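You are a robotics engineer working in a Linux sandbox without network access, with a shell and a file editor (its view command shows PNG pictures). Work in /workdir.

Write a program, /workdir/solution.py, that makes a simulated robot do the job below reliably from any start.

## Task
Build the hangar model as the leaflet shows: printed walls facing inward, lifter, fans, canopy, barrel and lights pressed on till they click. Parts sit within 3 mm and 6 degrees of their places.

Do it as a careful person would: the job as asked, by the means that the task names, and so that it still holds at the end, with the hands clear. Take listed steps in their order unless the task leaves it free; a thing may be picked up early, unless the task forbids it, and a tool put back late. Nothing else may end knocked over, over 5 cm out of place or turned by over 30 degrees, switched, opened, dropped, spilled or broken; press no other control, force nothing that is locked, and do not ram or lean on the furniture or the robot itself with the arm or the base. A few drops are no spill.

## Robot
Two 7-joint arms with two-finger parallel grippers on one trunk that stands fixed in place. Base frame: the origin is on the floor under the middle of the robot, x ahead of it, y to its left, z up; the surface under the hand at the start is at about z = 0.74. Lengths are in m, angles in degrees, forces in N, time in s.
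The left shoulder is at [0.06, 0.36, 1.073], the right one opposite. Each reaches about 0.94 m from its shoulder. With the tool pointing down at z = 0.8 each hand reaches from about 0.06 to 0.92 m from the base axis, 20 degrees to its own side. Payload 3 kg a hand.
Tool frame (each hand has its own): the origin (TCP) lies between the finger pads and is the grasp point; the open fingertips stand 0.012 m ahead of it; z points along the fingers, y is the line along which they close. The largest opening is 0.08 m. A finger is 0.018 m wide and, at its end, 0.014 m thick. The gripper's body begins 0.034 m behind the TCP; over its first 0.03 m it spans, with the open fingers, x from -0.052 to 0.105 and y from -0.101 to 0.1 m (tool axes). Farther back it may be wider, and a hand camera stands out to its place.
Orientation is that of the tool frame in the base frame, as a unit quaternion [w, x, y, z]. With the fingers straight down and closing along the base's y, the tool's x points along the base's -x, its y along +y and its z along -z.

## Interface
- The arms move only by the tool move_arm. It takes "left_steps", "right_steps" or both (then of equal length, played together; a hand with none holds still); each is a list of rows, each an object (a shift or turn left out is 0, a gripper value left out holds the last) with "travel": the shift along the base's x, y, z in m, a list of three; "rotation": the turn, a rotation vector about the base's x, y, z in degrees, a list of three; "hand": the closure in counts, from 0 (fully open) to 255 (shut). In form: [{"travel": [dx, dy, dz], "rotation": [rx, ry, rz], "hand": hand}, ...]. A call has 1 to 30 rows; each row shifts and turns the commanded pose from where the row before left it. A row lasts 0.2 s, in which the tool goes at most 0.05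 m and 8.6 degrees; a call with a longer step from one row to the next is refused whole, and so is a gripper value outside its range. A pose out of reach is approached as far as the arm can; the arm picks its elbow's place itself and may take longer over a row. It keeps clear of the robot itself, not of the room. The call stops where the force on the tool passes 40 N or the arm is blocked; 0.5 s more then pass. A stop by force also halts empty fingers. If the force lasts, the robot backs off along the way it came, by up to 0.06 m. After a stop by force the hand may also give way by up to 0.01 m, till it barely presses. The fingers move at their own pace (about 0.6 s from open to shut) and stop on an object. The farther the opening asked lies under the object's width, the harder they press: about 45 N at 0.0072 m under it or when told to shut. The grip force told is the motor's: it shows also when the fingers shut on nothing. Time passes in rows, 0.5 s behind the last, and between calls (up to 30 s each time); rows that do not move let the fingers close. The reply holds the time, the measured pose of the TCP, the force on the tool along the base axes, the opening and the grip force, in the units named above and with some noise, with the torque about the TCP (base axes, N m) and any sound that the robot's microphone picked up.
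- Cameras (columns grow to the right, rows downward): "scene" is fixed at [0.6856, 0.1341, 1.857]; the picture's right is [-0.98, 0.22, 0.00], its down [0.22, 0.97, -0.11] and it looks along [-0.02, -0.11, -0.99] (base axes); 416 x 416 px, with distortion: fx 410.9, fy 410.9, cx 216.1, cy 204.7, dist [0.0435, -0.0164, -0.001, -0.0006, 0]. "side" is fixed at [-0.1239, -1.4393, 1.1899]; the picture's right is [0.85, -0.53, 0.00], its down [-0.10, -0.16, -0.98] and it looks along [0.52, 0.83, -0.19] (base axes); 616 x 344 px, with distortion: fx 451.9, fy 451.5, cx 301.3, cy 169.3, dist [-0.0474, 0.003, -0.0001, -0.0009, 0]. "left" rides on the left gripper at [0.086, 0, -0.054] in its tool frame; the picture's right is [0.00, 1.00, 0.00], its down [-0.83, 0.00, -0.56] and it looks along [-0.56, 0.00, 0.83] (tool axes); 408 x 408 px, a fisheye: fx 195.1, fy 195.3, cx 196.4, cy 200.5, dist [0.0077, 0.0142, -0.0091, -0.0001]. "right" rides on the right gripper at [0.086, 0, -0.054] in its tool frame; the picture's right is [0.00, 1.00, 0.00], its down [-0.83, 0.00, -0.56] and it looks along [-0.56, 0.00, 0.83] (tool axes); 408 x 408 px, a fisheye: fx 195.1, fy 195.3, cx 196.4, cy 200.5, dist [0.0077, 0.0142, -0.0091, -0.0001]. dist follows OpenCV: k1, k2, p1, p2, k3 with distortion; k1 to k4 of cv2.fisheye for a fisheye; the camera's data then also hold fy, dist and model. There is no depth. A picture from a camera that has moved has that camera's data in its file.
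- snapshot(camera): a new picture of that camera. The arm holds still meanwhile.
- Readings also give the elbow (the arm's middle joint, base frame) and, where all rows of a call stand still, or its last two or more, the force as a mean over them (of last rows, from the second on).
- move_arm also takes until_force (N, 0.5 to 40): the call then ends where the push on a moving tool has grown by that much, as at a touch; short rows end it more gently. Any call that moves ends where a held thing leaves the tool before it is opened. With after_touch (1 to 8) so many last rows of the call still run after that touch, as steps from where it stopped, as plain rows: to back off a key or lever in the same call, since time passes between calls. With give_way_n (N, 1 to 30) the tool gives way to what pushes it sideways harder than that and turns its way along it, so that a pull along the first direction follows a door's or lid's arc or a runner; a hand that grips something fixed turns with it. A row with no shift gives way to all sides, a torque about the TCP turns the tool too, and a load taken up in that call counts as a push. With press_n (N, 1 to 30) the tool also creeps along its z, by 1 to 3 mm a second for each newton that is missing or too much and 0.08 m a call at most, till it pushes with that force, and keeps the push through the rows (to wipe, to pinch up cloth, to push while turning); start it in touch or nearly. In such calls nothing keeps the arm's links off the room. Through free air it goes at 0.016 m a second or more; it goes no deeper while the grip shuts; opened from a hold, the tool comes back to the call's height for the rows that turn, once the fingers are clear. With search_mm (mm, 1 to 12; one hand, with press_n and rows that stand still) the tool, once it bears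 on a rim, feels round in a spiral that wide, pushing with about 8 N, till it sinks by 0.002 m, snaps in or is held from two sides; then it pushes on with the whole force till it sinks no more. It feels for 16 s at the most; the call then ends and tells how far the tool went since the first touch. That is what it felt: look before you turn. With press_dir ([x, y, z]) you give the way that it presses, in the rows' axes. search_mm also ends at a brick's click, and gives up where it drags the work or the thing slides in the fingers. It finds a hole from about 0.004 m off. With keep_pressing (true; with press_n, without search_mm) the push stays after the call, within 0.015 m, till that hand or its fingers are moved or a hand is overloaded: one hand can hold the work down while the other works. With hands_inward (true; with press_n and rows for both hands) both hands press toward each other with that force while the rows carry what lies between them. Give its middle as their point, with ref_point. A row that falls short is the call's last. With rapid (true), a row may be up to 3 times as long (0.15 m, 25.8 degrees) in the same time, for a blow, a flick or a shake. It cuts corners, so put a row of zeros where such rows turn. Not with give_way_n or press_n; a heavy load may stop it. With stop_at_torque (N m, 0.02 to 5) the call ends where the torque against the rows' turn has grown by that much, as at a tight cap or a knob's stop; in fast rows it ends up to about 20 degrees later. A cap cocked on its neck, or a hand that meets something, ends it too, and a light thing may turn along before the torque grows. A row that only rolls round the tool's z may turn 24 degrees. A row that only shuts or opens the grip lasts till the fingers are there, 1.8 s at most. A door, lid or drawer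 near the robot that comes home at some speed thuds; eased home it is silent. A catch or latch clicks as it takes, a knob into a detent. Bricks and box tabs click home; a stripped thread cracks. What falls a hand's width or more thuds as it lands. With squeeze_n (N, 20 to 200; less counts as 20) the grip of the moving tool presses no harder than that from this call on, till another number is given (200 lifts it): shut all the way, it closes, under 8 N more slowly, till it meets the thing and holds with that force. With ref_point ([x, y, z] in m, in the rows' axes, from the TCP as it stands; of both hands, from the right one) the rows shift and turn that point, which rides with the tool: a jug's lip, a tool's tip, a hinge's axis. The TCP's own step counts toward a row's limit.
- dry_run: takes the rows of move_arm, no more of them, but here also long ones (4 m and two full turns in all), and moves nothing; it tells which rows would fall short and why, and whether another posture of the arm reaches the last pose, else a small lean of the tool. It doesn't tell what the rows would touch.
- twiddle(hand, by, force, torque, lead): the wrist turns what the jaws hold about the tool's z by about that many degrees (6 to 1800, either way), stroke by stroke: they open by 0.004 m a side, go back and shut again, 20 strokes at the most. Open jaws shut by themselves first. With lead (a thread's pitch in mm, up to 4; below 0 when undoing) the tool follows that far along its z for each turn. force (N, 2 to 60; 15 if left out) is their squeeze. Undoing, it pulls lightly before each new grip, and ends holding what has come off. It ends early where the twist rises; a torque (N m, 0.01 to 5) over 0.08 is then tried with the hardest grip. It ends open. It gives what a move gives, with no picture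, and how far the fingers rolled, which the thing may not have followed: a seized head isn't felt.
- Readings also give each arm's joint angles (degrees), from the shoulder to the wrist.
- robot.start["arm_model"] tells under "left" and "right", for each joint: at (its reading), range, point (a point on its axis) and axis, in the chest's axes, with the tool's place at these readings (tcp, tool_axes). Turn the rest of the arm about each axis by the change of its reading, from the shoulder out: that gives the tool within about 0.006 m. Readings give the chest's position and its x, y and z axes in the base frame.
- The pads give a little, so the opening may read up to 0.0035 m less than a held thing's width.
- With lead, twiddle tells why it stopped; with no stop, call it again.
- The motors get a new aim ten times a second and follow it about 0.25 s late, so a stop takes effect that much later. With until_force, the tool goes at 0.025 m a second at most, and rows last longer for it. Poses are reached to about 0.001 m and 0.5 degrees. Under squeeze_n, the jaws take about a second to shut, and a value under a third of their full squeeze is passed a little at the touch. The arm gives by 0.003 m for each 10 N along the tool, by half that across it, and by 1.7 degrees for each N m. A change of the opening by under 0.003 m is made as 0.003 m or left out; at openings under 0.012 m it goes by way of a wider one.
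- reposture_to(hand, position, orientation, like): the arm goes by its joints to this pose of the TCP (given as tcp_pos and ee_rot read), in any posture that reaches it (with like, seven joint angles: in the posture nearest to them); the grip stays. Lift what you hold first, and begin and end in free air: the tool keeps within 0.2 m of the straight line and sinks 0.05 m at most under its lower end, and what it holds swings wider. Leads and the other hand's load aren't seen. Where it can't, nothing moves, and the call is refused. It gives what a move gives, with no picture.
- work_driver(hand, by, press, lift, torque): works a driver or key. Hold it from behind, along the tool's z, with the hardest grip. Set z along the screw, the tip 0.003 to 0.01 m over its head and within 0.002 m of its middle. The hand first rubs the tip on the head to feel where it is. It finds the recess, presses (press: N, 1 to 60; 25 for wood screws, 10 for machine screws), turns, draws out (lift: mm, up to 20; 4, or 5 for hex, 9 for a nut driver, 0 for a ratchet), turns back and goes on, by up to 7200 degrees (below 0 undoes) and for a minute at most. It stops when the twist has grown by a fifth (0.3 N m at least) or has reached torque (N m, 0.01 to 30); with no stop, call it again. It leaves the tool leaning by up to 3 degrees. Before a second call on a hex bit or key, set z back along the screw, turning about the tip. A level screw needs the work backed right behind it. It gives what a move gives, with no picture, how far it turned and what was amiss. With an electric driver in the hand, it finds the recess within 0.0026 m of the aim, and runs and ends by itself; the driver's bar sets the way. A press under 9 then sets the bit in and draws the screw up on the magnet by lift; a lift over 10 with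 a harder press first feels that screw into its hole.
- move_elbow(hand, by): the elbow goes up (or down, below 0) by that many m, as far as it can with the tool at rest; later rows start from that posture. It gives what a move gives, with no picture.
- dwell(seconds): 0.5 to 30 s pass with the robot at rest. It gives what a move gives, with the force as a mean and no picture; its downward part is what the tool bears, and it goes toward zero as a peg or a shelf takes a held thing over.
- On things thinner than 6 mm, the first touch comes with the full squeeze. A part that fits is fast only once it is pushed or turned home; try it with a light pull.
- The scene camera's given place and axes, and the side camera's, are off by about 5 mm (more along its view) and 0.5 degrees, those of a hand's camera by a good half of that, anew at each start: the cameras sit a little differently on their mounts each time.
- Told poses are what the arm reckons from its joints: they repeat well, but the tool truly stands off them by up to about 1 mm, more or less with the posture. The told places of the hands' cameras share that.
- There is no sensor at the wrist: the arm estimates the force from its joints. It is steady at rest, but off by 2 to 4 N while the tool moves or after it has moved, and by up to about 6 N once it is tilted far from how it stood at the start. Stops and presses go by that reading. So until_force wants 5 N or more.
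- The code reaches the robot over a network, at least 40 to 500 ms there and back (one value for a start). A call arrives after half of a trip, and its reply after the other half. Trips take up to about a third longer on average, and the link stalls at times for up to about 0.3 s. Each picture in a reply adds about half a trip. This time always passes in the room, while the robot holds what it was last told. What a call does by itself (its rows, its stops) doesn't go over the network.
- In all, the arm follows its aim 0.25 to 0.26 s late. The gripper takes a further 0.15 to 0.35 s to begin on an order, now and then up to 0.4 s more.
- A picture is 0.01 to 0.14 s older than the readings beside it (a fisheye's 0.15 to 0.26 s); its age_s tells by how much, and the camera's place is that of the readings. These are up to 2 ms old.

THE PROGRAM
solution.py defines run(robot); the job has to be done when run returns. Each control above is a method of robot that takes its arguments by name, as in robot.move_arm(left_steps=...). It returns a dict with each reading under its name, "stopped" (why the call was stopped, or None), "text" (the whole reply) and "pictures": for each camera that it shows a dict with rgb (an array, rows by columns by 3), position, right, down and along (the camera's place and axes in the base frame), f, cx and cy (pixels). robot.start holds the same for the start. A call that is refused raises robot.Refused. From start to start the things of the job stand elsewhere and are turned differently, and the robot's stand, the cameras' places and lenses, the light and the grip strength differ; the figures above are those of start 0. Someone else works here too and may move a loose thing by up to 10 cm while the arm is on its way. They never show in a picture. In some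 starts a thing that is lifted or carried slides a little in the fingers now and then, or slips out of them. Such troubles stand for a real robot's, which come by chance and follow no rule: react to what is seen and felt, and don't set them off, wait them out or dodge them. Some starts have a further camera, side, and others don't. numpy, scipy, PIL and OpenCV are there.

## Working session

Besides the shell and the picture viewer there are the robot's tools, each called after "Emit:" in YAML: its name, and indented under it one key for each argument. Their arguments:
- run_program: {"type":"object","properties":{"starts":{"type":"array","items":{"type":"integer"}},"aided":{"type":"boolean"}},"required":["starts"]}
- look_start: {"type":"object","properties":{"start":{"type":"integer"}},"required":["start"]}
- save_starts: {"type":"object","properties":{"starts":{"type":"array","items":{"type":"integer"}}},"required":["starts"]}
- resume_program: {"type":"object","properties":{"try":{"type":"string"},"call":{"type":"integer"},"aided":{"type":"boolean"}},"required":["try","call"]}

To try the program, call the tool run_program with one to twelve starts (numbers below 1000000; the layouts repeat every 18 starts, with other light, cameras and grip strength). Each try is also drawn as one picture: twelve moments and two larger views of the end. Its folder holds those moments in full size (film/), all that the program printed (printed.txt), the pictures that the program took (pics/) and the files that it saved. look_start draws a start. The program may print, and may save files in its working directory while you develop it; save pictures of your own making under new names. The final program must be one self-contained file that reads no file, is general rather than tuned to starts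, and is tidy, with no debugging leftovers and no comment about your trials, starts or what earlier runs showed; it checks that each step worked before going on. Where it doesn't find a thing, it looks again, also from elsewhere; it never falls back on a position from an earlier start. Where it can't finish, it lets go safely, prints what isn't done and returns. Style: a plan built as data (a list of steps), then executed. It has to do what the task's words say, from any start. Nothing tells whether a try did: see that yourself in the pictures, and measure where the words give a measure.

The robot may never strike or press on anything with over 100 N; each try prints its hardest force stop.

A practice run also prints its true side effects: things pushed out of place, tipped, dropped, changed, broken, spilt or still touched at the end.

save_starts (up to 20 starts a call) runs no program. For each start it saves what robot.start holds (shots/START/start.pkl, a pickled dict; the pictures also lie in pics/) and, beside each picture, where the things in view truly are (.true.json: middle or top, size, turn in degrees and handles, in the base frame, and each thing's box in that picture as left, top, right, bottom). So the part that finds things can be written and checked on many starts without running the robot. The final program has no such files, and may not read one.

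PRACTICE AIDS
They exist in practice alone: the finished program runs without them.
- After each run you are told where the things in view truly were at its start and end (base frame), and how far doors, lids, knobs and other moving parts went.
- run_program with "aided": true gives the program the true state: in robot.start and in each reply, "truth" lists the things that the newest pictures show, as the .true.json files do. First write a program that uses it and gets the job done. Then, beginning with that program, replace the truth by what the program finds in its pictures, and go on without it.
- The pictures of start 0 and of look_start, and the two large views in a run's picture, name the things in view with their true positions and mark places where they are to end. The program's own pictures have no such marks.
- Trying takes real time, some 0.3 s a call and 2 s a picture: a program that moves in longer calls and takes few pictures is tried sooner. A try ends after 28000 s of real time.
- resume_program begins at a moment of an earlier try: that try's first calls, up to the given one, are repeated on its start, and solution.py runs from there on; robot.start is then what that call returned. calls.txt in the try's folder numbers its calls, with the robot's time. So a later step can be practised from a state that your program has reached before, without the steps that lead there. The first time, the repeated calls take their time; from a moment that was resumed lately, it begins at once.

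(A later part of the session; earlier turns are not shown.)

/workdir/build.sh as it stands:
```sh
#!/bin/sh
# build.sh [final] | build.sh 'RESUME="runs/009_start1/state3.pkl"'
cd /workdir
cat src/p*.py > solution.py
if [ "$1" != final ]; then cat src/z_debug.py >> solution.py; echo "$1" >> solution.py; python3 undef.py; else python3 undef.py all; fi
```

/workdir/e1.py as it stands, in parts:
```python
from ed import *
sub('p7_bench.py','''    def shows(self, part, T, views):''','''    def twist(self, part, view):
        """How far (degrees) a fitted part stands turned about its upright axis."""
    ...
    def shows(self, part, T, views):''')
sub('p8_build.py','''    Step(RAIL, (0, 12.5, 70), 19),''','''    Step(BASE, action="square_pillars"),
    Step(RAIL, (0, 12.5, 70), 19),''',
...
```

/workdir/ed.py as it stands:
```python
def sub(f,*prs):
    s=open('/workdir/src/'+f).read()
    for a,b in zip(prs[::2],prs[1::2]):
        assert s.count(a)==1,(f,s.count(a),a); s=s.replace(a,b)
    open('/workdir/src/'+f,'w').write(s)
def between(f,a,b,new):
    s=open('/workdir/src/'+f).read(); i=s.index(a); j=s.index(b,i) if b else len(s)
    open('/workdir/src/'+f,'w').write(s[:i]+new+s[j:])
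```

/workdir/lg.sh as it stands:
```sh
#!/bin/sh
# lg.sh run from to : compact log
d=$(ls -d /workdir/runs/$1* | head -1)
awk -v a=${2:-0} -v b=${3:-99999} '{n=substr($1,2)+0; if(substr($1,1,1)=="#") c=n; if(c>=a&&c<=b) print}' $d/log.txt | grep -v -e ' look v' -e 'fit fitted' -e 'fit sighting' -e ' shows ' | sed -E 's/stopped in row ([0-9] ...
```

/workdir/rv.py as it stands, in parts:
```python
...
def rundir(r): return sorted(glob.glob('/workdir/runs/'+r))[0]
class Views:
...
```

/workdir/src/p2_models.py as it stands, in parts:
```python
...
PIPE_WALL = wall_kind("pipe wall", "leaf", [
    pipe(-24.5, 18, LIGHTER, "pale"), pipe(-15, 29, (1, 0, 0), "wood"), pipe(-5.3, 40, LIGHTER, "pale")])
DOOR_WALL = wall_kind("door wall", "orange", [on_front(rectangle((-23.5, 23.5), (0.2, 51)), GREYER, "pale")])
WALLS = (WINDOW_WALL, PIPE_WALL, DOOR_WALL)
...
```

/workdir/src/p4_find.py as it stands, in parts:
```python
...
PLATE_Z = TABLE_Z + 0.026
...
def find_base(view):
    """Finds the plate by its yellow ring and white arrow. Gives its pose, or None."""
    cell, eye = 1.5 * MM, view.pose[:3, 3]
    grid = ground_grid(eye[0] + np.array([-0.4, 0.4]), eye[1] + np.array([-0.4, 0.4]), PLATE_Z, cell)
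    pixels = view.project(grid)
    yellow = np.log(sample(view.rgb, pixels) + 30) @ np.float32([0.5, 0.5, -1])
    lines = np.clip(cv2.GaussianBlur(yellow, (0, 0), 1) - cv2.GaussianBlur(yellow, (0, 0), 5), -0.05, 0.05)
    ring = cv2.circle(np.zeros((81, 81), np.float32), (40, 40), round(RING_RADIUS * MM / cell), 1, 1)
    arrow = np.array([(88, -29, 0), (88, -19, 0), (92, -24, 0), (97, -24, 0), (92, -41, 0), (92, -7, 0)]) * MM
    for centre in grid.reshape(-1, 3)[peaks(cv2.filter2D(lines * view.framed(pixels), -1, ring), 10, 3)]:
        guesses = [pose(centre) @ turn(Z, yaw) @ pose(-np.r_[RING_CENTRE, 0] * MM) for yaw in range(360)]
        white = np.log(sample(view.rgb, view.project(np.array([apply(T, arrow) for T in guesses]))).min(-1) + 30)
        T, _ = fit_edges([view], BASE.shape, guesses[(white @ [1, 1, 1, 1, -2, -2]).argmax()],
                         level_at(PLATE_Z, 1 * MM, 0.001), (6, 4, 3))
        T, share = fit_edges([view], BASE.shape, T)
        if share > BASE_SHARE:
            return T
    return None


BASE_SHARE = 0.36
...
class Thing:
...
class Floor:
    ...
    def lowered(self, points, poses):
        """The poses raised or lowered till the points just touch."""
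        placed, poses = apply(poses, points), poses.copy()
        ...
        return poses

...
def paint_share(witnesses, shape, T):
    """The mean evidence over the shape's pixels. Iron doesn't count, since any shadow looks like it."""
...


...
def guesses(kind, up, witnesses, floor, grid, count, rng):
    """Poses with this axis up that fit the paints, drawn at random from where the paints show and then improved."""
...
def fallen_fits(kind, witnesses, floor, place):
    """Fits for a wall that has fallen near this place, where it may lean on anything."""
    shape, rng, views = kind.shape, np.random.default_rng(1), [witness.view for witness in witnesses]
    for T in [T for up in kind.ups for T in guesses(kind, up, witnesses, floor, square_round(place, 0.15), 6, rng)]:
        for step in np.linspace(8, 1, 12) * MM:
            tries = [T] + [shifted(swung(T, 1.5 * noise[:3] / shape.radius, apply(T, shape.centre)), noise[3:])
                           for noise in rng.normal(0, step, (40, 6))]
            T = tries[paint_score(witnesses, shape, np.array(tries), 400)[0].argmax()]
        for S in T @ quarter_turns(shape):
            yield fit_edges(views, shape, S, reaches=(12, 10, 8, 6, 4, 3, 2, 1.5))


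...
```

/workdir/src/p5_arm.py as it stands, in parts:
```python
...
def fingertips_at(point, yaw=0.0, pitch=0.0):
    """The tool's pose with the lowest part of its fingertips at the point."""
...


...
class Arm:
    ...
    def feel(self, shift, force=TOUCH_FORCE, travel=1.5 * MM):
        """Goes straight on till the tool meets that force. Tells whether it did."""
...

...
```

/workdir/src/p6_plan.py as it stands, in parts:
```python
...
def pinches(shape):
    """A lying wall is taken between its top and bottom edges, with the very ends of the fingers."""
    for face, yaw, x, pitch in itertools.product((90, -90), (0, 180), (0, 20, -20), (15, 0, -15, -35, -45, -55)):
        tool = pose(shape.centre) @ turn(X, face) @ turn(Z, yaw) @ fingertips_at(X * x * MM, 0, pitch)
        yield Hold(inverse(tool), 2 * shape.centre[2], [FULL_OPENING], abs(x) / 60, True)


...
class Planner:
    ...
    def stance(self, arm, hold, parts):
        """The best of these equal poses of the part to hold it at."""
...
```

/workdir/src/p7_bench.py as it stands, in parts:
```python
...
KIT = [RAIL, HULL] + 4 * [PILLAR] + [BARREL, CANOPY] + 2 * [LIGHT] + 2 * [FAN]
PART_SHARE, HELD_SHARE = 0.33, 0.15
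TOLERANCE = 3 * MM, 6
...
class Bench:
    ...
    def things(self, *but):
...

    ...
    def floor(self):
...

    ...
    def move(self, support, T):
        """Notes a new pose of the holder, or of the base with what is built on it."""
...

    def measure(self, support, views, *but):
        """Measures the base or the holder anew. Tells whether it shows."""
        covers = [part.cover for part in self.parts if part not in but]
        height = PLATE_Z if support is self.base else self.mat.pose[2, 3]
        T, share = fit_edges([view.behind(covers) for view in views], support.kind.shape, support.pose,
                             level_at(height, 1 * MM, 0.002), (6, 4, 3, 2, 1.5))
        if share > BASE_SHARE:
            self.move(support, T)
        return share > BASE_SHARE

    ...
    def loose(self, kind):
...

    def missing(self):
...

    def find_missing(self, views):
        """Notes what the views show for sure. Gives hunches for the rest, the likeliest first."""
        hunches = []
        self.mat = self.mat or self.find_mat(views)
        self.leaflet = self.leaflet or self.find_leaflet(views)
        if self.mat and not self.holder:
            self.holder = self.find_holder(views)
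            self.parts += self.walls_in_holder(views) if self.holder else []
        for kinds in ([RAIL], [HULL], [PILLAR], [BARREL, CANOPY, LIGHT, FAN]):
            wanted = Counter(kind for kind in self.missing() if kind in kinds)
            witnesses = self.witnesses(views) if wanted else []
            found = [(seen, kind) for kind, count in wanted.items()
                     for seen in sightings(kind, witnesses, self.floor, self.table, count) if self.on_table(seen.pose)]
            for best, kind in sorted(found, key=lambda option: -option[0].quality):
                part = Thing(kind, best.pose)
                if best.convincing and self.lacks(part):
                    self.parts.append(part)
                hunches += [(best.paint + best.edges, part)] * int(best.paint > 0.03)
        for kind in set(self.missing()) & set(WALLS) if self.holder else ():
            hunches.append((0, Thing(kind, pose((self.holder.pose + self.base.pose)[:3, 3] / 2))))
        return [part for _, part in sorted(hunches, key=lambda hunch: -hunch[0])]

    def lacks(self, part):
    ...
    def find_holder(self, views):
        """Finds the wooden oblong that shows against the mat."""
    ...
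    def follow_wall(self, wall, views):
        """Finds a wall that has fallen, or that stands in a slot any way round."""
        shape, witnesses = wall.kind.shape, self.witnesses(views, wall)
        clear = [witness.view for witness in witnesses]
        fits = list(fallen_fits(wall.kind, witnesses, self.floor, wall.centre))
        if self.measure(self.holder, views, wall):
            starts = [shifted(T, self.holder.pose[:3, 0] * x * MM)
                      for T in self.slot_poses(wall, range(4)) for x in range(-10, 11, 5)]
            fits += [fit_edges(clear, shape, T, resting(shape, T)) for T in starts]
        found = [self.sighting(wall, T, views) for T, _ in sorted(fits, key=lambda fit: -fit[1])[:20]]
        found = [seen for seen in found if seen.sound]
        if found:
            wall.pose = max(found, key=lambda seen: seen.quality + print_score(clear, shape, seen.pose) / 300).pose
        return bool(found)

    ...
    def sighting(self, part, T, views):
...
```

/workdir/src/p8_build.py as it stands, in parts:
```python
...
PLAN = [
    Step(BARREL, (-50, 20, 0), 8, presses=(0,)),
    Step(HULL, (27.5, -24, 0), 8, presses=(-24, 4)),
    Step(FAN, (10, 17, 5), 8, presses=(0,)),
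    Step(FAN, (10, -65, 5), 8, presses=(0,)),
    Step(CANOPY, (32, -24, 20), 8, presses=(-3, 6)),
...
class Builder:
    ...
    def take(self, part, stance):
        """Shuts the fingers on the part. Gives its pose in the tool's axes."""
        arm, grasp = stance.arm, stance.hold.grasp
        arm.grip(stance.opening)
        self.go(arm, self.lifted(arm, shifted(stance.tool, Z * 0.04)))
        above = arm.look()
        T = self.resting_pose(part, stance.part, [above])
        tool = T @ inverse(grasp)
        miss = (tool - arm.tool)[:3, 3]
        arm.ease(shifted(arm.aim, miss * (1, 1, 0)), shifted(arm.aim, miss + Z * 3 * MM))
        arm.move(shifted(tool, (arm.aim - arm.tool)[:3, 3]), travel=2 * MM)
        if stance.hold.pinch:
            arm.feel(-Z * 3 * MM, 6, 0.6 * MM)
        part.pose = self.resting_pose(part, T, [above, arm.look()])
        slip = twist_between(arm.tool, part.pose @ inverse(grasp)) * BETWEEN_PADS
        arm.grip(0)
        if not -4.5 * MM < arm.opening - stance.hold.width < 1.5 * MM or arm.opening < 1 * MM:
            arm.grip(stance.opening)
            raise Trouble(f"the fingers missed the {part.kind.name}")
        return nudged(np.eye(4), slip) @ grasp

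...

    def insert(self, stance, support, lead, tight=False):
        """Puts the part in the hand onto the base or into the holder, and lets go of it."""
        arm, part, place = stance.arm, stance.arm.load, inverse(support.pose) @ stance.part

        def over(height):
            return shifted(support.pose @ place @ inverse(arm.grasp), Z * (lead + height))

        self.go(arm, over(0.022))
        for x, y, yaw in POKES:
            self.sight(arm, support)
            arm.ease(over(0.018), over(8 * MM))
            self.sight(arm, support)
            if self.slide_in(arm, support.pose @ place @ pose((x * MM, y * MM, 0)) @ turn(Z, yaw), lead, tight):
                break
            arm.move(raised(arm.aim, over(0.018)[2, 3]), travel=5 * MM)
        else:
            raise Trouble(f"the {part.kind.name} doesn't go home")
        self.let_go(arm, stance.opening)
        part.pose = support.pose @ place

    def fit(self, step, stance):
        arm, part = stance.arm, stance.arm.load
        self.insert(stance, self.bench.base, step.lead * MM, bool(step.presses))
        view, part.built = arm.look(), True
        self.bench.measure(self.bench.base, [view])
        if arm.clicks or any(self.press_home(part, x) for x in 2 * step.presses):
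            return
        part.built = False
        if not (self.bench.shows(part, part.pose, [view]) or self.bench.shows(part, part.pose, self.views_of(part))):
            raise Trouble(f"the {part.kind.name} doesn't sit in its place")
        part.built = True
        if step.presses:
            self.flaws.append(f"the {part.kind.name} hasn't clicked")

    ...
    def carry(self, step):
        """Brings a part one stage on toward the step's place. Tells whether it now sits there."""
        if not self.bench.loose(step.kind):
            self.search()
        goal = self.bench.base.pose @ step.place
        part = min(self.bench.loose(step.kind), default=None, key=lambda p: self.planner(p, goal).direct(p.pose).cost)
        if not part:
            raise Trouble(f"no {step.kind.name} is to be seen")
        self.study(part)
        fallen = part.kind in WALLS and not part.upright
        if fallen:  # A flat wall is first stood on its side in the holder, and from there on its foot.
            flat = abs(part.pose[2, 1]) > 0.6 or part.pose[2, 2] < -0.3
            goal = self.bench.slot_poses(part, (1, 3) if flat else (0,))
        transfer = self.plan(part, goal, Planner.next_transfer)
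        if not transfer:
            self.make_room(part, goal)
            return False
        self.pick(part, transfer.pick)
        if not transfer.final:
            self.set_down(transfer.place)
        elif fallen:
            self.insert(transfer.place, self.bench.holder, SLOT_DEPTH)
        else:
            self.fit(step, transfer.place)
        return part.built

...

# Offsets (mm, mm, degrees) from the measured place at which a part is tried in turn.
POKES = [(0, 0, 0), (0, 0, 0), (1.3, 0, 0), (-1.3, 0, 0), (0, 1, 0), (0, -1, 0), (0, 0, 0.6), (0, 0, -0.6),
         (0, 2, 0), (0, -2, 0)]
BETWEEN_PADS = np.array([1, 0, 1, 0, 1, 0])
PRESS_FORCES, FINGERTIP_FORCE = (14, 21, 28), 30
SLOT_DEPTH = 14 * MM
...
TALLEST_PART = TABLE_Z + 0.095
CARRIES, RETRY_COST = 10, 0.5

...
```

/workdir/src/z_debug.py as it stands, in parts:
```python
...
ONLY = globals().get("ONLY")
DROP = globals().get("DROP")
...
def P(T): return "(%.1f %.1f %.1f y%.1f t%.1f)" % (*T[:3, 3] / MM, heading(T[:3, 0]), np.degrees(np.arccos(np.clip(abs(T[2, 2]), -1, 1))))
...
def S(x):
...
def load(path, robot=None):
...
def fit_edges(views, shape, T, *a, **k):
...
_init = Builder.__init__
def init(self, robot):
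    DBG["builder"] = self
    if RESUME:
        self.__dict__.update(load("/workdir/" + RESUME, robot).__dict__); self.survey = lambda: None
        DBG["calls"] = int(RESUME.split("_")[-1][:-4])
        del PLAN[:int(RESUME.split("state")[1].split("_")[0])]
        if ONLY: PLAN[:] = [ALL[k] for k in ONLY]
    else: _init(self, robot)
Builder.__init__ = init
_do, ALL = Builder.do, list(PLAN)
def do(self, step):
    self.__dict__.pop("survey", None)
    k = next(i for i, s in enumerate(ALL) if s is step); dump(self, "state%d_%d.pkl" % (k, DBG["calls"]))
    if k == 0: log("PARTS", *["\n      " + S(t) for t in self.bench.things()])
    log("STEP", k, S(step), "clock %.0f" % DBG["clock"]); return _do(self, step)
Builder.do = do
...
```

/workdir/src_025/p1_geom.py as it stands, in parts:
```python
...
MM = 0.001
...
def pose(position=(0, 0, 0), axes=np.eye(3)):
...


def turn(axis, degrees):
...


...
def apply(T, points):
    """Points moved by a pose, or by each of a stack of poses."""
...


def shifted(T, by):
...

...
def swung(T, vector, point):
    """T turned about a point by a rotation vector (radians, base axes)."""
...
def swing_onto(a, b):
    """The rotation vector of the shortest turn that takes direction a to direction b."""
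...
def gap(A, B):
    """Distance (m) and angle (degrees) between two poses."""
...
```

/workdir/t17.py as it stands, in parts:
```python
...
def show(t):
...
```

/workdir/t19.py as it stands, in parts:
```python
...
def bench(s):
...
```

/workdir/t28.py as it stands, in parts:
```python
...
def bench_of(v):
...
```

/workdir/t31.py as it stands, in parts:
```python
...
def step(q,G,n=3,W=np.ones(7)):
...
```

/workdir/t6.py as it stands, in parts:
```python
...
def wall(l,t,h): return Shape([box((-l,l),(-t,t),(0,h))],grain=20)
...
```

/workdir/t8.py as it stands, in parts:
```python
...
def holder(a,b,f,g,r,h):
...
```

```bash
cd /workdir; python3 - <<'EOF'
from ed import *
sub('p4_find.py','''            yield fit_edges(views, shape, S, reaches=(12, 10, 8, 6, 4, 3, 2, 1.5))''',
'''            S, share = fit_edges(views, shape, S, reaches=(12, 10, 8, 6, 4, 3, 2, 1.5))
            flat = swung(S, swing_onto(S[:3, 1] * np.sign(S[2, 1]), Z), apply(S, shape.centre))
            flat = floor.lowered(shape.corners, flat)
            yield flat if np.less(gap(S, flat), (3 * MM, 2.5)).all() else S, share''')
sub('p7_bench.py','''        if self.measure(self.holder, views, wall):''','''        if np.linalg.norm(wall.centre - self.holder.centre) < 0.12 and self.measure(self.holder, views, wall):''',
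'''        height = PLATE_Z if support is self.base else self.mat.pose[2, 3]
''','''        height, least = (PLATE_Z, BASE_SHARE) if support is self.base else (self.mat.pose[2, 3], HOLDER_SHARE)
''','''        if share > BASE_SHARE:
            self.move(support, T)
        return share > BASE_SHARE''','''        if share > least:
            self.move(support, T)
        return share > least''','PART_SHARE, HELD_SHARE = 0.33, 0.15','PART_SHARE, HOLDER_SHARE, HELD_SHARE = 0.33, 0.28, 0.15')
sub('p6_plan.py','fingertips_at(X * x * MM, 0, pitch)','fingertips_at((X * x + Z / 2) * MM, 0, pitch)')
sub('p8_build.py','''        if stance.hold.pinch:
            arm.feel(-Z * 3 * MM, 6, 0.6 * MM)
''','''        if stance.hold.pinch and arm.feel(-Z * 5 * MM, travel=0.6 * MM):
            arm.move(shifted(arm.aim, -Z * 1.5 * MM))
''',
'def insert(self, stance, support, lead, tight=False):','def insert(self, stance, support, lead, pokes, tight=False):',
'for x, y, yaw in POKES:','for poke in pokes:',
'support.pose @ place @ pose((x * MM, y * MM, 0)) @ turn(Z, yaw), lead','support.pose @ place @ poke, lead',
'step.lead * MM, bool(step.presses))','step.lead * MM, POKES, bool(step.presses))',
'self.bench.holder, SLOT_DEPTH)','self.bench.holder, SLOT_DEPTH + 2 * MM, SLOT_POKES)',
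'CARRIES, RETRY_COST = 10, 0.5','CARRIES, RETRY_COST = 14, 0.5')
between('p8_build.py','# Offsets (mm, mm, degrees)','BETWEEN_PADS = ','''# Offsets from the measured place at which a part is tried in turn. A wall is put into a slot corner first.
POKES = [pose((x * MM, y * MM, 0)) @ turn(Z, yaw) for x, y, yaw in
         [(0, 0, 0), (0, 0, 0), (1.3, 0, 0), (-1.3, 0, 0), (0, 1.1, 0), (0, -1.1, 0), (0, 0, 0.6), (0, 0, -0.6)]]
SLOT_POKES = [swung(pose(Y * y * 0.3 * MM), Y * np.radians(3), DOOR_WALL.shape.centre)
              for y in sorted(range(-6, 7), key=abs)]
''')
EOF
./build.sh 'RESUME="runs/022_start64/state10_518.pkl"; ONLY=(10,11)'
```

```text
(no output)
```

Emit:
resume_program:
  try: "022_start64"
  call: 518
  aided: true

```text
start 64: the program ran to its end; ended at 2601 s after 675 calls; force stops 0; side effects: none; picture: runs/028_start64/film.png
truly, at the start (base frame, m): grooved pillar middle [0.588, 0.287, 0.785], turned -63.0 degrees; grooved pillar middle [0.544, -0.007, 0.785], turned -31.0 degrees; grooved pillar middle [0.53, 0.191, 0.785], turned -84.0 degrees; grooved pillar middle [0.54, -0.056, 0.785], turned -85.0 degrees; door wall panel middle [0.646, 0.185, 0.79], turned -90.0 degrees; pipe wall panel middle [0.698, 0.185, 0.79], turned -90.0 degrees; window wall panel middle [0.75, 0.185, 0.79], turned -90.0 degrees; corner rail middle [0.736, -0.365, 0.755], turned -90.0 degrees; warning light middle [0.735, -0.501, 0.748], turned -7.0 degrees; warning light middle [0.611, -0.395, 0.76], turned 171.0 degrees; lifter hull middle [0.573, -0.292, 0.763], turned -100.0 degrees; cockpit canopy middle [0.625, -0.507, 0.753], turned -90.0 degrees; fuel barrel middle [0.862, -0.44, 0.751], turned -54.0 degrees; lift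 fan middle [0.548, -0.196, 0.756], turned 44.0 degrees; lift fan middle [0.618, -0.45, 0.756], turned -90.0 degrees; slotted wall holder middle [0.698, 0.185, 0.76], turned -90.0 degrees
truly, at the end (base frame, m): grooved pillar middle [0.723, 0.006, 0.801], turned -90.0 degrees; grooved pillar middle [0.628, 0.005, 0.801], turned -91.0 degrees; grooved pillar middle [0.723, -0.185, 0.801], turned 180.0 degrees; grooved pillar middle [0.723, -0.09, 0.801], turned -87.0 degrees; door wall panel middle [0.723, -0.138, 0.8], turned -90.0 degrees; pipe wall panel middle [0.516, 0.405, 0.742], turned -17.0 degrees; window wall panel middle [0.723, -0.041, 0.8], turned -90.0 degrees; corner rail middle [0.736, -0.365, 0.755], turned -90.0 degrees; warning light middle [0.735, -0.501, 0.748], turned -7.0 degrees; warning light middle [0.611, -0.395, 0.76], turned 171.0 degrees; lifter hull middle [0.639, -0.117, 0.779], turned -90.0 degrees; cockpit canopy middle [0.639, -0.121, 0.793], turned -90.0 degrees; fuel barrel middle [0.683, -0.04, 0.781], turned 11.0 degrees; lift fan middle [0.598, -0.099, 0.778], turned 24.0 degrees; lift fan middle [0.68, -0.099, 0.778], turned 102.0 degrees
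#519 trouble: the left arm: it fell short
#578 trouble: the pipe wall isn't where it was
#1008 trouble: there is no way to take the pipe wall
#1033 trouble: the pipe wall isn't where it was
#1148 trouble: the pipe wall isn't where it was
Not done: the pipe wall isn't fitted; no pipe wall is to be seen
calls 1193 views 250 clock 2601.0 real 1117 cpu 246
```

```bash
cd /workdir; cat > sm.sh <<'EOF'
#!/bin/sh
# sm.sh run from to : plans, troubles, slide results
./lg.sh $1 ${2:-0} ${3:-99999} 400 | awk '/slide_in/{s=1} s&&/= (True|False)/{printf "%s ", ($3=="True"?"IN":"miss"); s=0} / = T[0-9]|= NONE|TROUBLE| plan | drag|STEP|DROPPED|thud/{print substr($0,1,125)}' | sed -E 's/ op[0-9]+//g'
EOF
chmod +x sm.sh; ./sm.sh 028 545 1160
```

```text
IN #555 STEP 11 pipe wall(-95, 12.5, 0) clock 1187
#578 TROUBLE the pipe wall isn't where it was
#1008 plan pipe wall(679.8 -49.3 766.9 y89.7 t87.5) poses next_transfer
#1008 plan pipe wall(679.8 -49.3 766.9 y89.7 t87.5) poses drag
#1008 TROUBLE there is no way to take the pipe wall
#1033 TROUBLE the pipe wall isn't where it was
#1148 TROUBLE the pipe wall isn't where it was
```

```bash
cd /workdir; ./lg.sh 028 518 523 150; ./lg.sh 027 518 520 150; head -c 600 runs/028_start64/calls.txt; sed -n 518,521p runs/028_start64/calls.txt | cut -c1-150;  python3 - <<'EOF'
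exec(open('rv.py').read())
V=Views('028*'); last=None
for r in V.raw:
    t=[t['centre'] for t in r['truth'] if 'pipe' in t['name']]
    if t and t!=last: print(r['call'],t); last=t
EOF
```

```text
#518 STEP 10 door wall(47.5, 60, 0) clock 0
#518 free_hands
#519 . l 18 [-161.94 306.72 202.8 ] -> [ 512.8 313.6 1132.7] F [1.3, -0.5, -0.1] op2.4 
#519 TROUBLE the left arm: it fell short
#519 free_hands
#520 . l 9 [ 7.16 46.42 0.2 ] -> [ 520.8 360.1 1133.6] F [0.3, 0.5, 0.7] op2.4 
#521 . l repo 0 0.0 hand=left position=[0.519956, 0.360024, 1.1329] orientation=[0, 0, 1, 0] like=[7.728202621814334, -17.62511576184074, -6.962969565
#521 look_at_base
#522 . r 20 [ 139.62 309.86 -202.59] -> [660.1 -50.6 929.5] F [0.2, -1.0, -0.3] op38.5 
#523 study door wall(645.6 184.8 756.1 y-90.1 t0.0)
#518 STEP 10 door wall(47.5, 60, 0) clock 0
#518 free_hands
#519 . l 18 [-161.94 306.72 202.8 ] -> [ 519.7 360.7 1132.9] F [0.7, 1.1, -0.4] op0.0 
#520 . l repo 0 0.0 hand=left position=[0.519956, 0.360024, 1.1329] orientation=[0, 0, 1, 0] like=[7.728202621814334, -17.62511576184074, -6.962969565
#520 study door wall(645.6 184.8 756.1 y-90.1 t0.0)
1 0.1 s snapshot
2 0.2 s snapshot
3 2.1 s move_arm
4 3.7 s move_arm
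5 3.8 s snapshot
6 6.1 s move_arm
7 6.2 s snapshot
8 8.2 s move_arm
9 8.3 s snapshot
10 12.3 s move_arm
11 12.4 s snapshot
12 16.3 s move_arm
13 16.4 s snapshot
14 20.3 s move_arm
15 20.4 s snapshot
16 25.6 s move_arm
17 25.7 s snapshot
18 28.8 s move_arm
19 28.9 s snapshot
20 32.0 s move_arm
21 32.1 s snapshot
22 35.4 s move_arm
23 35.5 s snapshot
24 38.4 s move_arm
25 38.5 s snapshot
26 41.4 s move_arm
27 41.5 s snapshot
28 44.8 s move_arm
29 45.7 s reposture_to
30 49.9 s move_arm
31 50.0 s snapshot
32 52.0 s move_arm
33 52.518 1102.4 s move_arm
519 1106.7 s move_arm
520 1109.2 s move_arm
521 1110.7 s reposture_to
523 [[0.516, 0.405, 0.742]]
```

```bash
cd /workdir; python3 - <<'EOF'
from ed import *
sub('p7_bench.py','''        for kind in set(self.missing()) & set(WALLS) if self.holder else ():
            hunches.append((0, Thing(kind, pose((self.holder.pose + self.base.pose)[:3, 3] / 2))))
        return [part for _, part in sorted(hunches, key=lambda hunch: -hunch[0])]
''','''        hunches += [hunch for kind in self.missing() if kind in WALLS for hunch in self.wall_hunches(kind, views)]
        return [part for _, part in sorted(hunches, key=lambda hunch: -hunch[0])]

    def wall_hunches(self, kind, views):
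        """A missing wall may stand in the holder another way round, or lie where its paints show."""
        if not self.holder:
            return []
        witnesses, rng = self.witnesses(views), np.random.default_rng(1)
        poses = [T for up in kind.ups for T in guesses(kind, up, witnesses, self.floor, self.table, 10, rng)]
        hunches = [(0.15, Thing(kind, self.holder.pose @ turn(X, 90)))]
        for share, T in sorted(((paint_share(witnesses, kind.shape, T), T) for T in poses), key=lambda pair: -pair[0]):
            wall = Thing(kind, T)
            if all(np.linalg.norm(wall.centre - other.centre) > 0.08 for _, other in hunches):
                hunches.append((share, wall))
        return hunches
''','found = [seen for seen in found if seen.sound]','found = [seen for seen in found if seen.sound and seen.edges > WALL_SHARE]',
'PART_SHARE, HOLDER_SHARE, HELD_SHARE = 0.33, 0.28, 0.15','WALL_SHARE, PART_SHARE, HOLDER_SHARE, HELD_SHARE = 0.45, 0.33, 0.28, 0.15')
EOF
cat > t56.py <<'EOF'
exec(open('t54.py').read().split("if __name__=='__main__':\n  ims")[0])
V=Views('028*')
ks=[k for k in range(len(V)) if V.raw[k]['call']>582][:13]
vs=[V[k] for k in ks[1:]]; print([v.call for v in vs])
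b=bench_of(vs[0]); print([k.name for k in b.missing()]); t0=time.time()
b.holder=b.find_holder(vs); print(P(b.holder.pose))
for s,h in b.wall_hunches(PIPE_WALL,vs): print('%.2f'%s,h.centre)
print(time.time()-t0)
vs=[V[k] for k in range(len(V)) if V.raw[k]['call']<=1008][-3:]
B=load(rundir('028*')+'/trouble1008.pkl'); w=B.bench.loose(PIPE_WALL)[0]; s=B.bench.sighting(w,w.pose,vs); print(s.paint,s.edges)
EOF
python3 t56.py; ls runs/025_start61/ runs/025_start63 | grep "state1[0-3]"
```

```text
[589, 591, 593, 595, 597, 599, 604, 606, 608, 610, 612, 614]
['holder', 'pipe wall']
(697.3 184.4 750.2 y90.0 t0.0)
0.15 [0.7313 0.1843 0.7502]
0.54 [0.5146 0.4043 0.7415]
0.12 [ 0.648  -0.1377  0.7672]
-0.02 [ 0.6175 -0.0006  0.7672]
7.352591276168823
0.19751864288092366 0.5961086311358095
state10_396.pkl
state11_426.pkl
state12_459.pkl
state13_490.pkl
state10_407.pkl
state11_439.pkl
state12_470.pkl
state13_499.pkl
```

```bash
cd /workdir; python3 - <<'EOF'
from ed import *
sub('p7_bench.py','''        found = [self.sighting(wall, T, views) for T, _ in sorted(fits, key=lambda fit: -fit[1])[:20]]
''','''        others = self.things(self.mat, self.base, wall)
        found = [self.sighting(wall, T, views) for T, _ in sorted(fits, key=lambda fit: -fit[1])[:20]
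                 if not any(map(Thing(wall.kind, shifted(T, Z * 2 * MM)).overlaps, others))]
''')
sub('z_debug.py','''        if ONLY: PLAN[:] = [ALL[k] for k in ONLY]
    else: _init(self, robot)
''','''    else: _init(self, robot)
    if ONLY: PLAN[:] = [ALL[k] for k in ONLY]
    if DROP == "random":
        rng = np.random.default_rng(int(1e4 * sum(robot.start["left_tcp_pos"]) + robot.start["pictures"]["scene"]["rgb"].sum()))
        globals()["DROP"] = {k.name: (rng.uniform(0.05, 0.75), 0) for k in WALLS}
''','return _do(self, step)','return _do(self, step) or bool(ONLY)')
EOF
./build.sh 'ONLY=(5,6,7,8,9,10,11,12); DROP="random"; CARRIES=7'
```

```text
(no output)
```

Emit:
run_program:
  starts: [61,63,71,77]
  aided: true

```text
start 61: the program ran to its end; ended at 1180 s after 460 calls; force stops 0; side effects: none; picture: runs/029_start61/film.png
truly, at the start (base frame, m): grooved pillar middle [0.523, 0.389, 0.785], turned -32.0 degrees; grooved pillar middle [0.542, 0.075, 0.785], turned 38.0 degrees; grooved pillar middle [0.605, 0.389, 0.785], turned 34.0 degrees; grooved pillar middle [0.532, 0.23, 0.785], turned 14.0 degrees; door wall panel middle [0.646, 0.285, 0.79], turned -90.0 degrees; pipe wall panel middle [0.698, 0.285, 0.79], turned -90.0 degrees; window wall panel middle [0.75, 0.285, 0.79], turned -90.0 degrees; corner rail middle [0.736, -0.265, 0.755], turned -90.0 degrees; warning light middle [0.653, -0.162, 0.76], turned 177.0 degrees; warning light middle [0.611, -0.221, 0.76], turned 158.0 degrees; lifter hull middle [0.52, -0.205, 0.763], turned 159.0 degrees; cockpit canopy middle [0.703, -0.26, 0.757], turned -90.0 degrees; fuel barrel middle [0.571, -0.476, 0.751], turned -96.0 degrees; lift fan middle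 [0.61, -0.166, 0.756], turned 155.0 degrees; lift fan middle [0.825, -0.269, 0.746], turned 115.0 degrees; slotted wall holder middle [0.698, 0.285, 0.76], turned -90.0 degrees
truly, at the end (base frame, m): grooved pillar middle [0.723, -0.084, 0.801], turned -90.0 degrees; grooved pillar middle [0.723, 0.01, 0.801], turned 0.0 degrees; grooved pillar middle [0.628, 0.105, 0.801], turned 0.0 degrees; grooved pillar middle [0.723, 0.106, 0.801], turned 0.0 degrees; door wall panel middle [0.723, -0.037, 0.8], turned -90.0 degrees; pipe wall panel middle [0.646, 0.189, 0.752], turned -15.0 degrees; window wall panel middle [0.725, 0.205, 0.755], turned 125.0 degrees; corner rail middle [0.736, -0.265, 0.755], turned -90.0 degrees; warning light middle [0.653, -0.162, 0.76], turned 177.0 degrees; warning light middle [0.611, -0.221, 0.76], turned 158.0 degrees; lifter hull middle [0.52, -0.205, 0.763], turned 159.0 degrees; cockpit canopy middle [0.703, -0.26, 0.757], turned -90.0 degrees; fuel barrel middle [0.571, -0.476, 0.751], turned -96.0 degrees; lift fan middle [0.61, -0.166, 0.756], turned 155.0 degrees; lift fan middle [0.825, -0.269, 0.746], turned 115.0 degrees; slotted wall holder middle [0.697, 0.285, 0.76], turned -90.0 degrees
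#280 trouble: there is no way to take the pipe wall
#291 trouble: there is no way to take the pipe wall
#302 trouble: there is no way to take the pipe wall
#313 trouble: there is no way to take the pipe wall
#324 trouble: there is no way to take the pipe wall
#335 trouble: there is no way to take the pipe wall
#425 trouble: there is no way to take the window wall
#436 trouble: there is no way to take the window wall
#447 trouble: there is no way to take the window wall
#458 trouble: there is no way to take the window wall
Not done: there is no way to take the pipe wall; there is no way to take the window wall
calls 460 views 140 clock 1180.0 real 1299 cpu 403

start 63: the program ran to its end; ended at 2256 s after 871 calls; force stops 0; side effects: none; picture: runs/029_start63/film.png
truly, at the start (base frame, m): grooved pillar middle [0.603, 0.256, 0.785], turned -88.0 degrees; grooved pillar middle [0.686, 0.409, 0.785], turned -93.0 degrees; grooved pillar middle [0.579, 0.123, 0.785], turned -161.0 degrees; grooved pillar middle [0.593, 0.212, 0.785], turned -24.0 degrees; door wall panel middle [0.696, 0.335, 0.79], turned -90.0 degrees; pipe wall panel middle [0.748, 0.335, 0.79], turned -90.0 degrees; window wall panel middle [0.8, 0.335, 0.79], turned -90.0 degrees; corner rail middle [0.867, -0.352, 0.751], turned 41.0 degrees; warning light middle [0.601, -0.334, 0.76], turned -60.0 degrees; warning light middle [0.648, -0.321, 0.76], turned 17.0 degrees; lifter hull middle [0.635, -0.219, 0.763], turned 151.0 degrees; cockpit canopy middle [0.83, -0.202, 0.757], turned -131.0 degrees; fuel barrel middle [0.713, -0.452, 0.751], turned -93.0 degrees; lift fan middle [0.586, -0.026, 0.756], turned -41.0 degrees; lift fan middle [0.615, -0.093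, 0.756], turned -2.0 degrees; slotted wall holder middle [0.748, 0.335, 0.76], turned -90.0 degrees
truly, at the end (base frame, m): grooved pillar middle [0.773, 0.155, 0.801], turned 0.0 degrees; grooved pillar middle [0.773, -0.035, 0.801], turned 180.0 degrees; grooved pillar middle [0.678, 0.155, 0.801], turned 179.0 degrees; grooved pillar middle [0.773, 0.06, 0.801], turned 0.0 degrees; door wall panel middle [0.752, 0.253, 0.752], turned -90.0 degrees; pipe wall panel middle [0.666, 0.24, 0.752], turned -54.0 degrees; window wall panel middle [0.798, 0.331, 0.79], turned -90.0 degrees; corner rail middle [0.868, -0.352, 0.751], turned 40.0 degrees; warning light middle [0.601, -0.334, 0.76], turned -60.0 degrees; warning light middle [0.648, -0.321, 0.76], turned 17.0 degrees; lifter hull middle [0.635, -0.219, 0.763], turned 151.0 degrees; cockpit canopy middle [0.83, -0.202, 0.757], turned -131.0 degrees; fuel barrel middle [0.713, -0.452, 0.751], turned -93.0 degrees; lift fan middle [0.586, -0.026, 0.756], turned -41.0 degrees; lift fan middle [0.615, -0.093, 0.756], turned -2.0 degrees; slotted wall holder middle [0.748, 0.336, 0.76], turned -90.0 degrees
#240 trouble: the door wall isn't where it was
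#256 trouble: the door wall isn't where it was
#272 trouble: the door wall isn't where it was
#288 trouble: the door wall isn't where it was
#368 trouble: the door wall doesn't go home
#395 trouble: there is no way to take the door wall
#471 trouble: there is no way to take the pipe wall
#482 trouble: there is no way to take the pipe wall
#493 trouble: there is no way to take the pipe wall
#504 trouble: there is no way to take the pipe wall
#544 trouble: the window wall isn't where it was
#620 trouble: the window wall isn't where it was
#686 trouble: the window wall isn't where it was
#755 trouble: the window wall isn't where it was
Not done: there is no way to take the door wall; there is no way to take the pipe wall; no window wall is to be seen
calls 871 views 298 clock 2255.5 real 2170 cpu 607

start 71: the program ran to its end; ended at 2237 s after 859 calls; force stops 0; side effects: none; picture: runs/029_start71/film.png
truly, at the start (base frame, m): grooved pillar middle [0.59, 0.407, 0.785], turned -115.0 degrees; grooved pillar middle [0.641, 0.388, 0.785], turned -101.0 degrees; grooved pillar middle [0.619, 0.164, 0.785], turned -150.0 degrees; grooved pillar middle [0.803, 0.288, 0.785], turned -20.0 degrees; door wall panel middle [0.646, 0.285, 0.79], turned -90.0 degrees; pipe wall panel middle [0.698, 0.285, 0.79], turned -90.0 degrees; window wall panel middle [0.75, 0.285, 0.79], turned -90.0 degrees; corner rail middle [0.736, -0.265, 0.755], turned -90.0 degrees; warning light middle [0.638, -0.358, 0.76], turned 147.0 degrees; warning light middle [0.587, -0.356, 0.76], turned -146.0 degrees; lifter hull middle [0.578, -0.202, 0.763], turned -90.0 degrees; cockpit canopy middle [0.702, -0.417, 0.75], turned -22.0 degrees; fuel barrel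 middle [0.564, -0.422, 0.751], turned -115.0 degrees; lift fan middle [0.575, -0.142, 0.756], turned 82.0 degrees; lift fan middle [0.53, -0.043, 0.756], turned 153.0 degrees; slotted wall holder middle [0.698, 0.285, 0.76], turned -90.0 degrees
truly, at the end (base frame, m): grooved pillar middle [0.723, 0.105, 0.801], turned -90.0 degrees; grooved pillar middle [0.628, 0.105, 0.801], turned -90.0 degrees; grooved pillar middle [0.723, -0.085, 0.801], turned -90.0 degrees; grooved pillar middle [0.723, 0.01, 0.801], turned 0.0 degrees; door wall panel middle [0.707, 0.064, 0.8], turned -87.0 degrees; pipe wall panel middle [0.662, 0.186, 0.752], turned -37.0 degrees; window wall panel middle [0.646, 0.287, 0.796], turned 1.0 degrees; corner rail middle [0.736, -0.265, 0.755], turned -90.0 degrees; warning light middle [0.638, -0.358, 0.76], turned 147.0 degrees; warning light middle [0.587, -0.356, 0.76], turned -146.0 degrees; lifter hull middle [0.578, -0.202, 0.763], turned -90.0 degrees; cockpit canopy middle [0.702, -0.417, 0.75], turned -22.0 degrees; fuel barrel middle [0.564, -0.422, 0.751], turned -115.0 degrees; lift fan middle [0.575, -0.142, 0.756], turned 82.0 degrees; lift fan middle [0.53, -0.043, 0.756], turned 153.0 degrees; slotted wall holder middle [0.698, 0.286, 0.76], turned -89.0 degrees
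#236 trouble: the door wall isn't where it was
#298 trouble: the door wall isn't where it was
#364 trouble: the door wall isn't where it was
#412 trouble: the door wall isn't where it was
#478 trouble: the door wall isn't where it was
#533 trouble: there is no way to take the door wall
#573 trouble: there is no way to take the pipe wall
#584 trouble: there is no way to take the pipe wall
#595 trouble: there is no way to take the pipe wall
#606 trouble: there is no way to take the pipe wall
#617 trouble: there is no way to take the pipe wall
#628 trouble: there is no way to take the pipe wall
#687 trouble: there is no way to take the window wall
#698 trouble: there is no way to take the window wall
#723 trouble: the window wall isn't where it was
Not done: there is no way to take the door wall; there is no way to take the pipe wall; the window wall didn't get to its place
calls 859 views 302 clock 2237.3 real 2123 cpu 634

start 77: the program ran to its end; ended at 1818 s after 792 calls; force stops 0; side effects: none; picture: runs/029_start77/film.png
truly, at the start (base frame, m): grooved pillar middle [0.546, 0.313, 0.751], turned 25.0 degrees; grooved pillar middle [0.639, 0.001, 0.785], turned 54.0 degrees; grooved pillar middle [0.706, 0.194, 0.785], turned -117.0 degrees; grooved pillar middle [0.616, 0.386, 0.785], turned 98.0 degrees; door wall panel middle [0.746, 0.285, 0.79], turned -90.0 degrees; pipe wall panel middle [0.798, 0.285, 0.79], turned -90.0 degrees; window wall panel middle [0.85, 0.285, 0.79], turned -90.0 degrees; corner rail middle [0.836, -0.265, 0.755], turned -90.0 degrees; warning light middle [0.64, -0.088, 0.76], turned -137.0 degrees; warning light middle [0.653, -0.35, 0.76], turned -90.0 degrees; lifter hull middle [0.626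, -0.247, 0.763], turned 17.0 degrees; cockpit canopy middle [0.679, -0.385, 0.757], turned 162.0 degrees; fuel barrel middle [0.803, -0.34, 0.765], turned -90.0 degrees; lift fan middle [0.718, -0.29, 0.756], turned -90.0 degrees; lift fan middle [0.71, -0.211, 0.756], turned -75.0 degrees; hangar base middle [0.763, 0.01, 0.802], turned -90.0 degrees
truly, at the end (base frame, m): grooved pillar middle [0.78, -0.087, 0.801], turned -90.0 degrees; grooved pillar middle [0.685, 0.102, 0.801], turned 89.0 degrees; grooved pillar middle [0.78, 0.007, 0.801], turned 1.0 degrees; grooved pillar middle [0.779, 0.102, 0.801], turned 90.0 degrees; door wall panel middle [0.694, 0.225, 0.751], turned -84.0 degrees; pipe wall panel middle [0.732, 0.101, 0.8], turned 0.0 degrees; window wall panel middle [0.779, 0.054, 0.8], turned 90.0 degrees; corner rail middle [0.836, -0.265, 0.755], turned -90.0 degrees; warning light middle [0.477, 0.147, 0.75], turned -177.0 degrees; warning light middle [0.653, -0.35, 0.76], turned -90.0 degrees; lifter hull middle [0.626, -0.247, 0.763], turned 17.0 degrees; cockpit canopy middle [0.679, -0.385, 0.757], turned 162.0 degrees; fuel barrel middle [0.803, -0.34, 0.765], turned -90.0 degrees; lift fan middle [0.718, -0.29, 0.756], turned -90.0 degrees; lift fan middle [0.71, -0.211, 0.756], turned -75.0 degrees
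#91 trouble: the light isn't where it was
#253 trouble: the left arm: stopped in row 13 (left hand): the held thing left the tool; the commanded pose is now the measured one
#414 trouble: there is no way to take the door wall
#425 trouble: there is no way to take the door wall
#436 trouble: there is no way to take the door wall
#447 trouble: there is no way to take the door wall
#492 trouble: the pipe wall isn't where it was
#551 trouble: there is no way to take the pipe wall
#562 trouble: there is no way to take the pipe wall
Not done: there is no way to take the door wall
calls 792 views 230 clock 1818.2 real 1832 cpu 433
```

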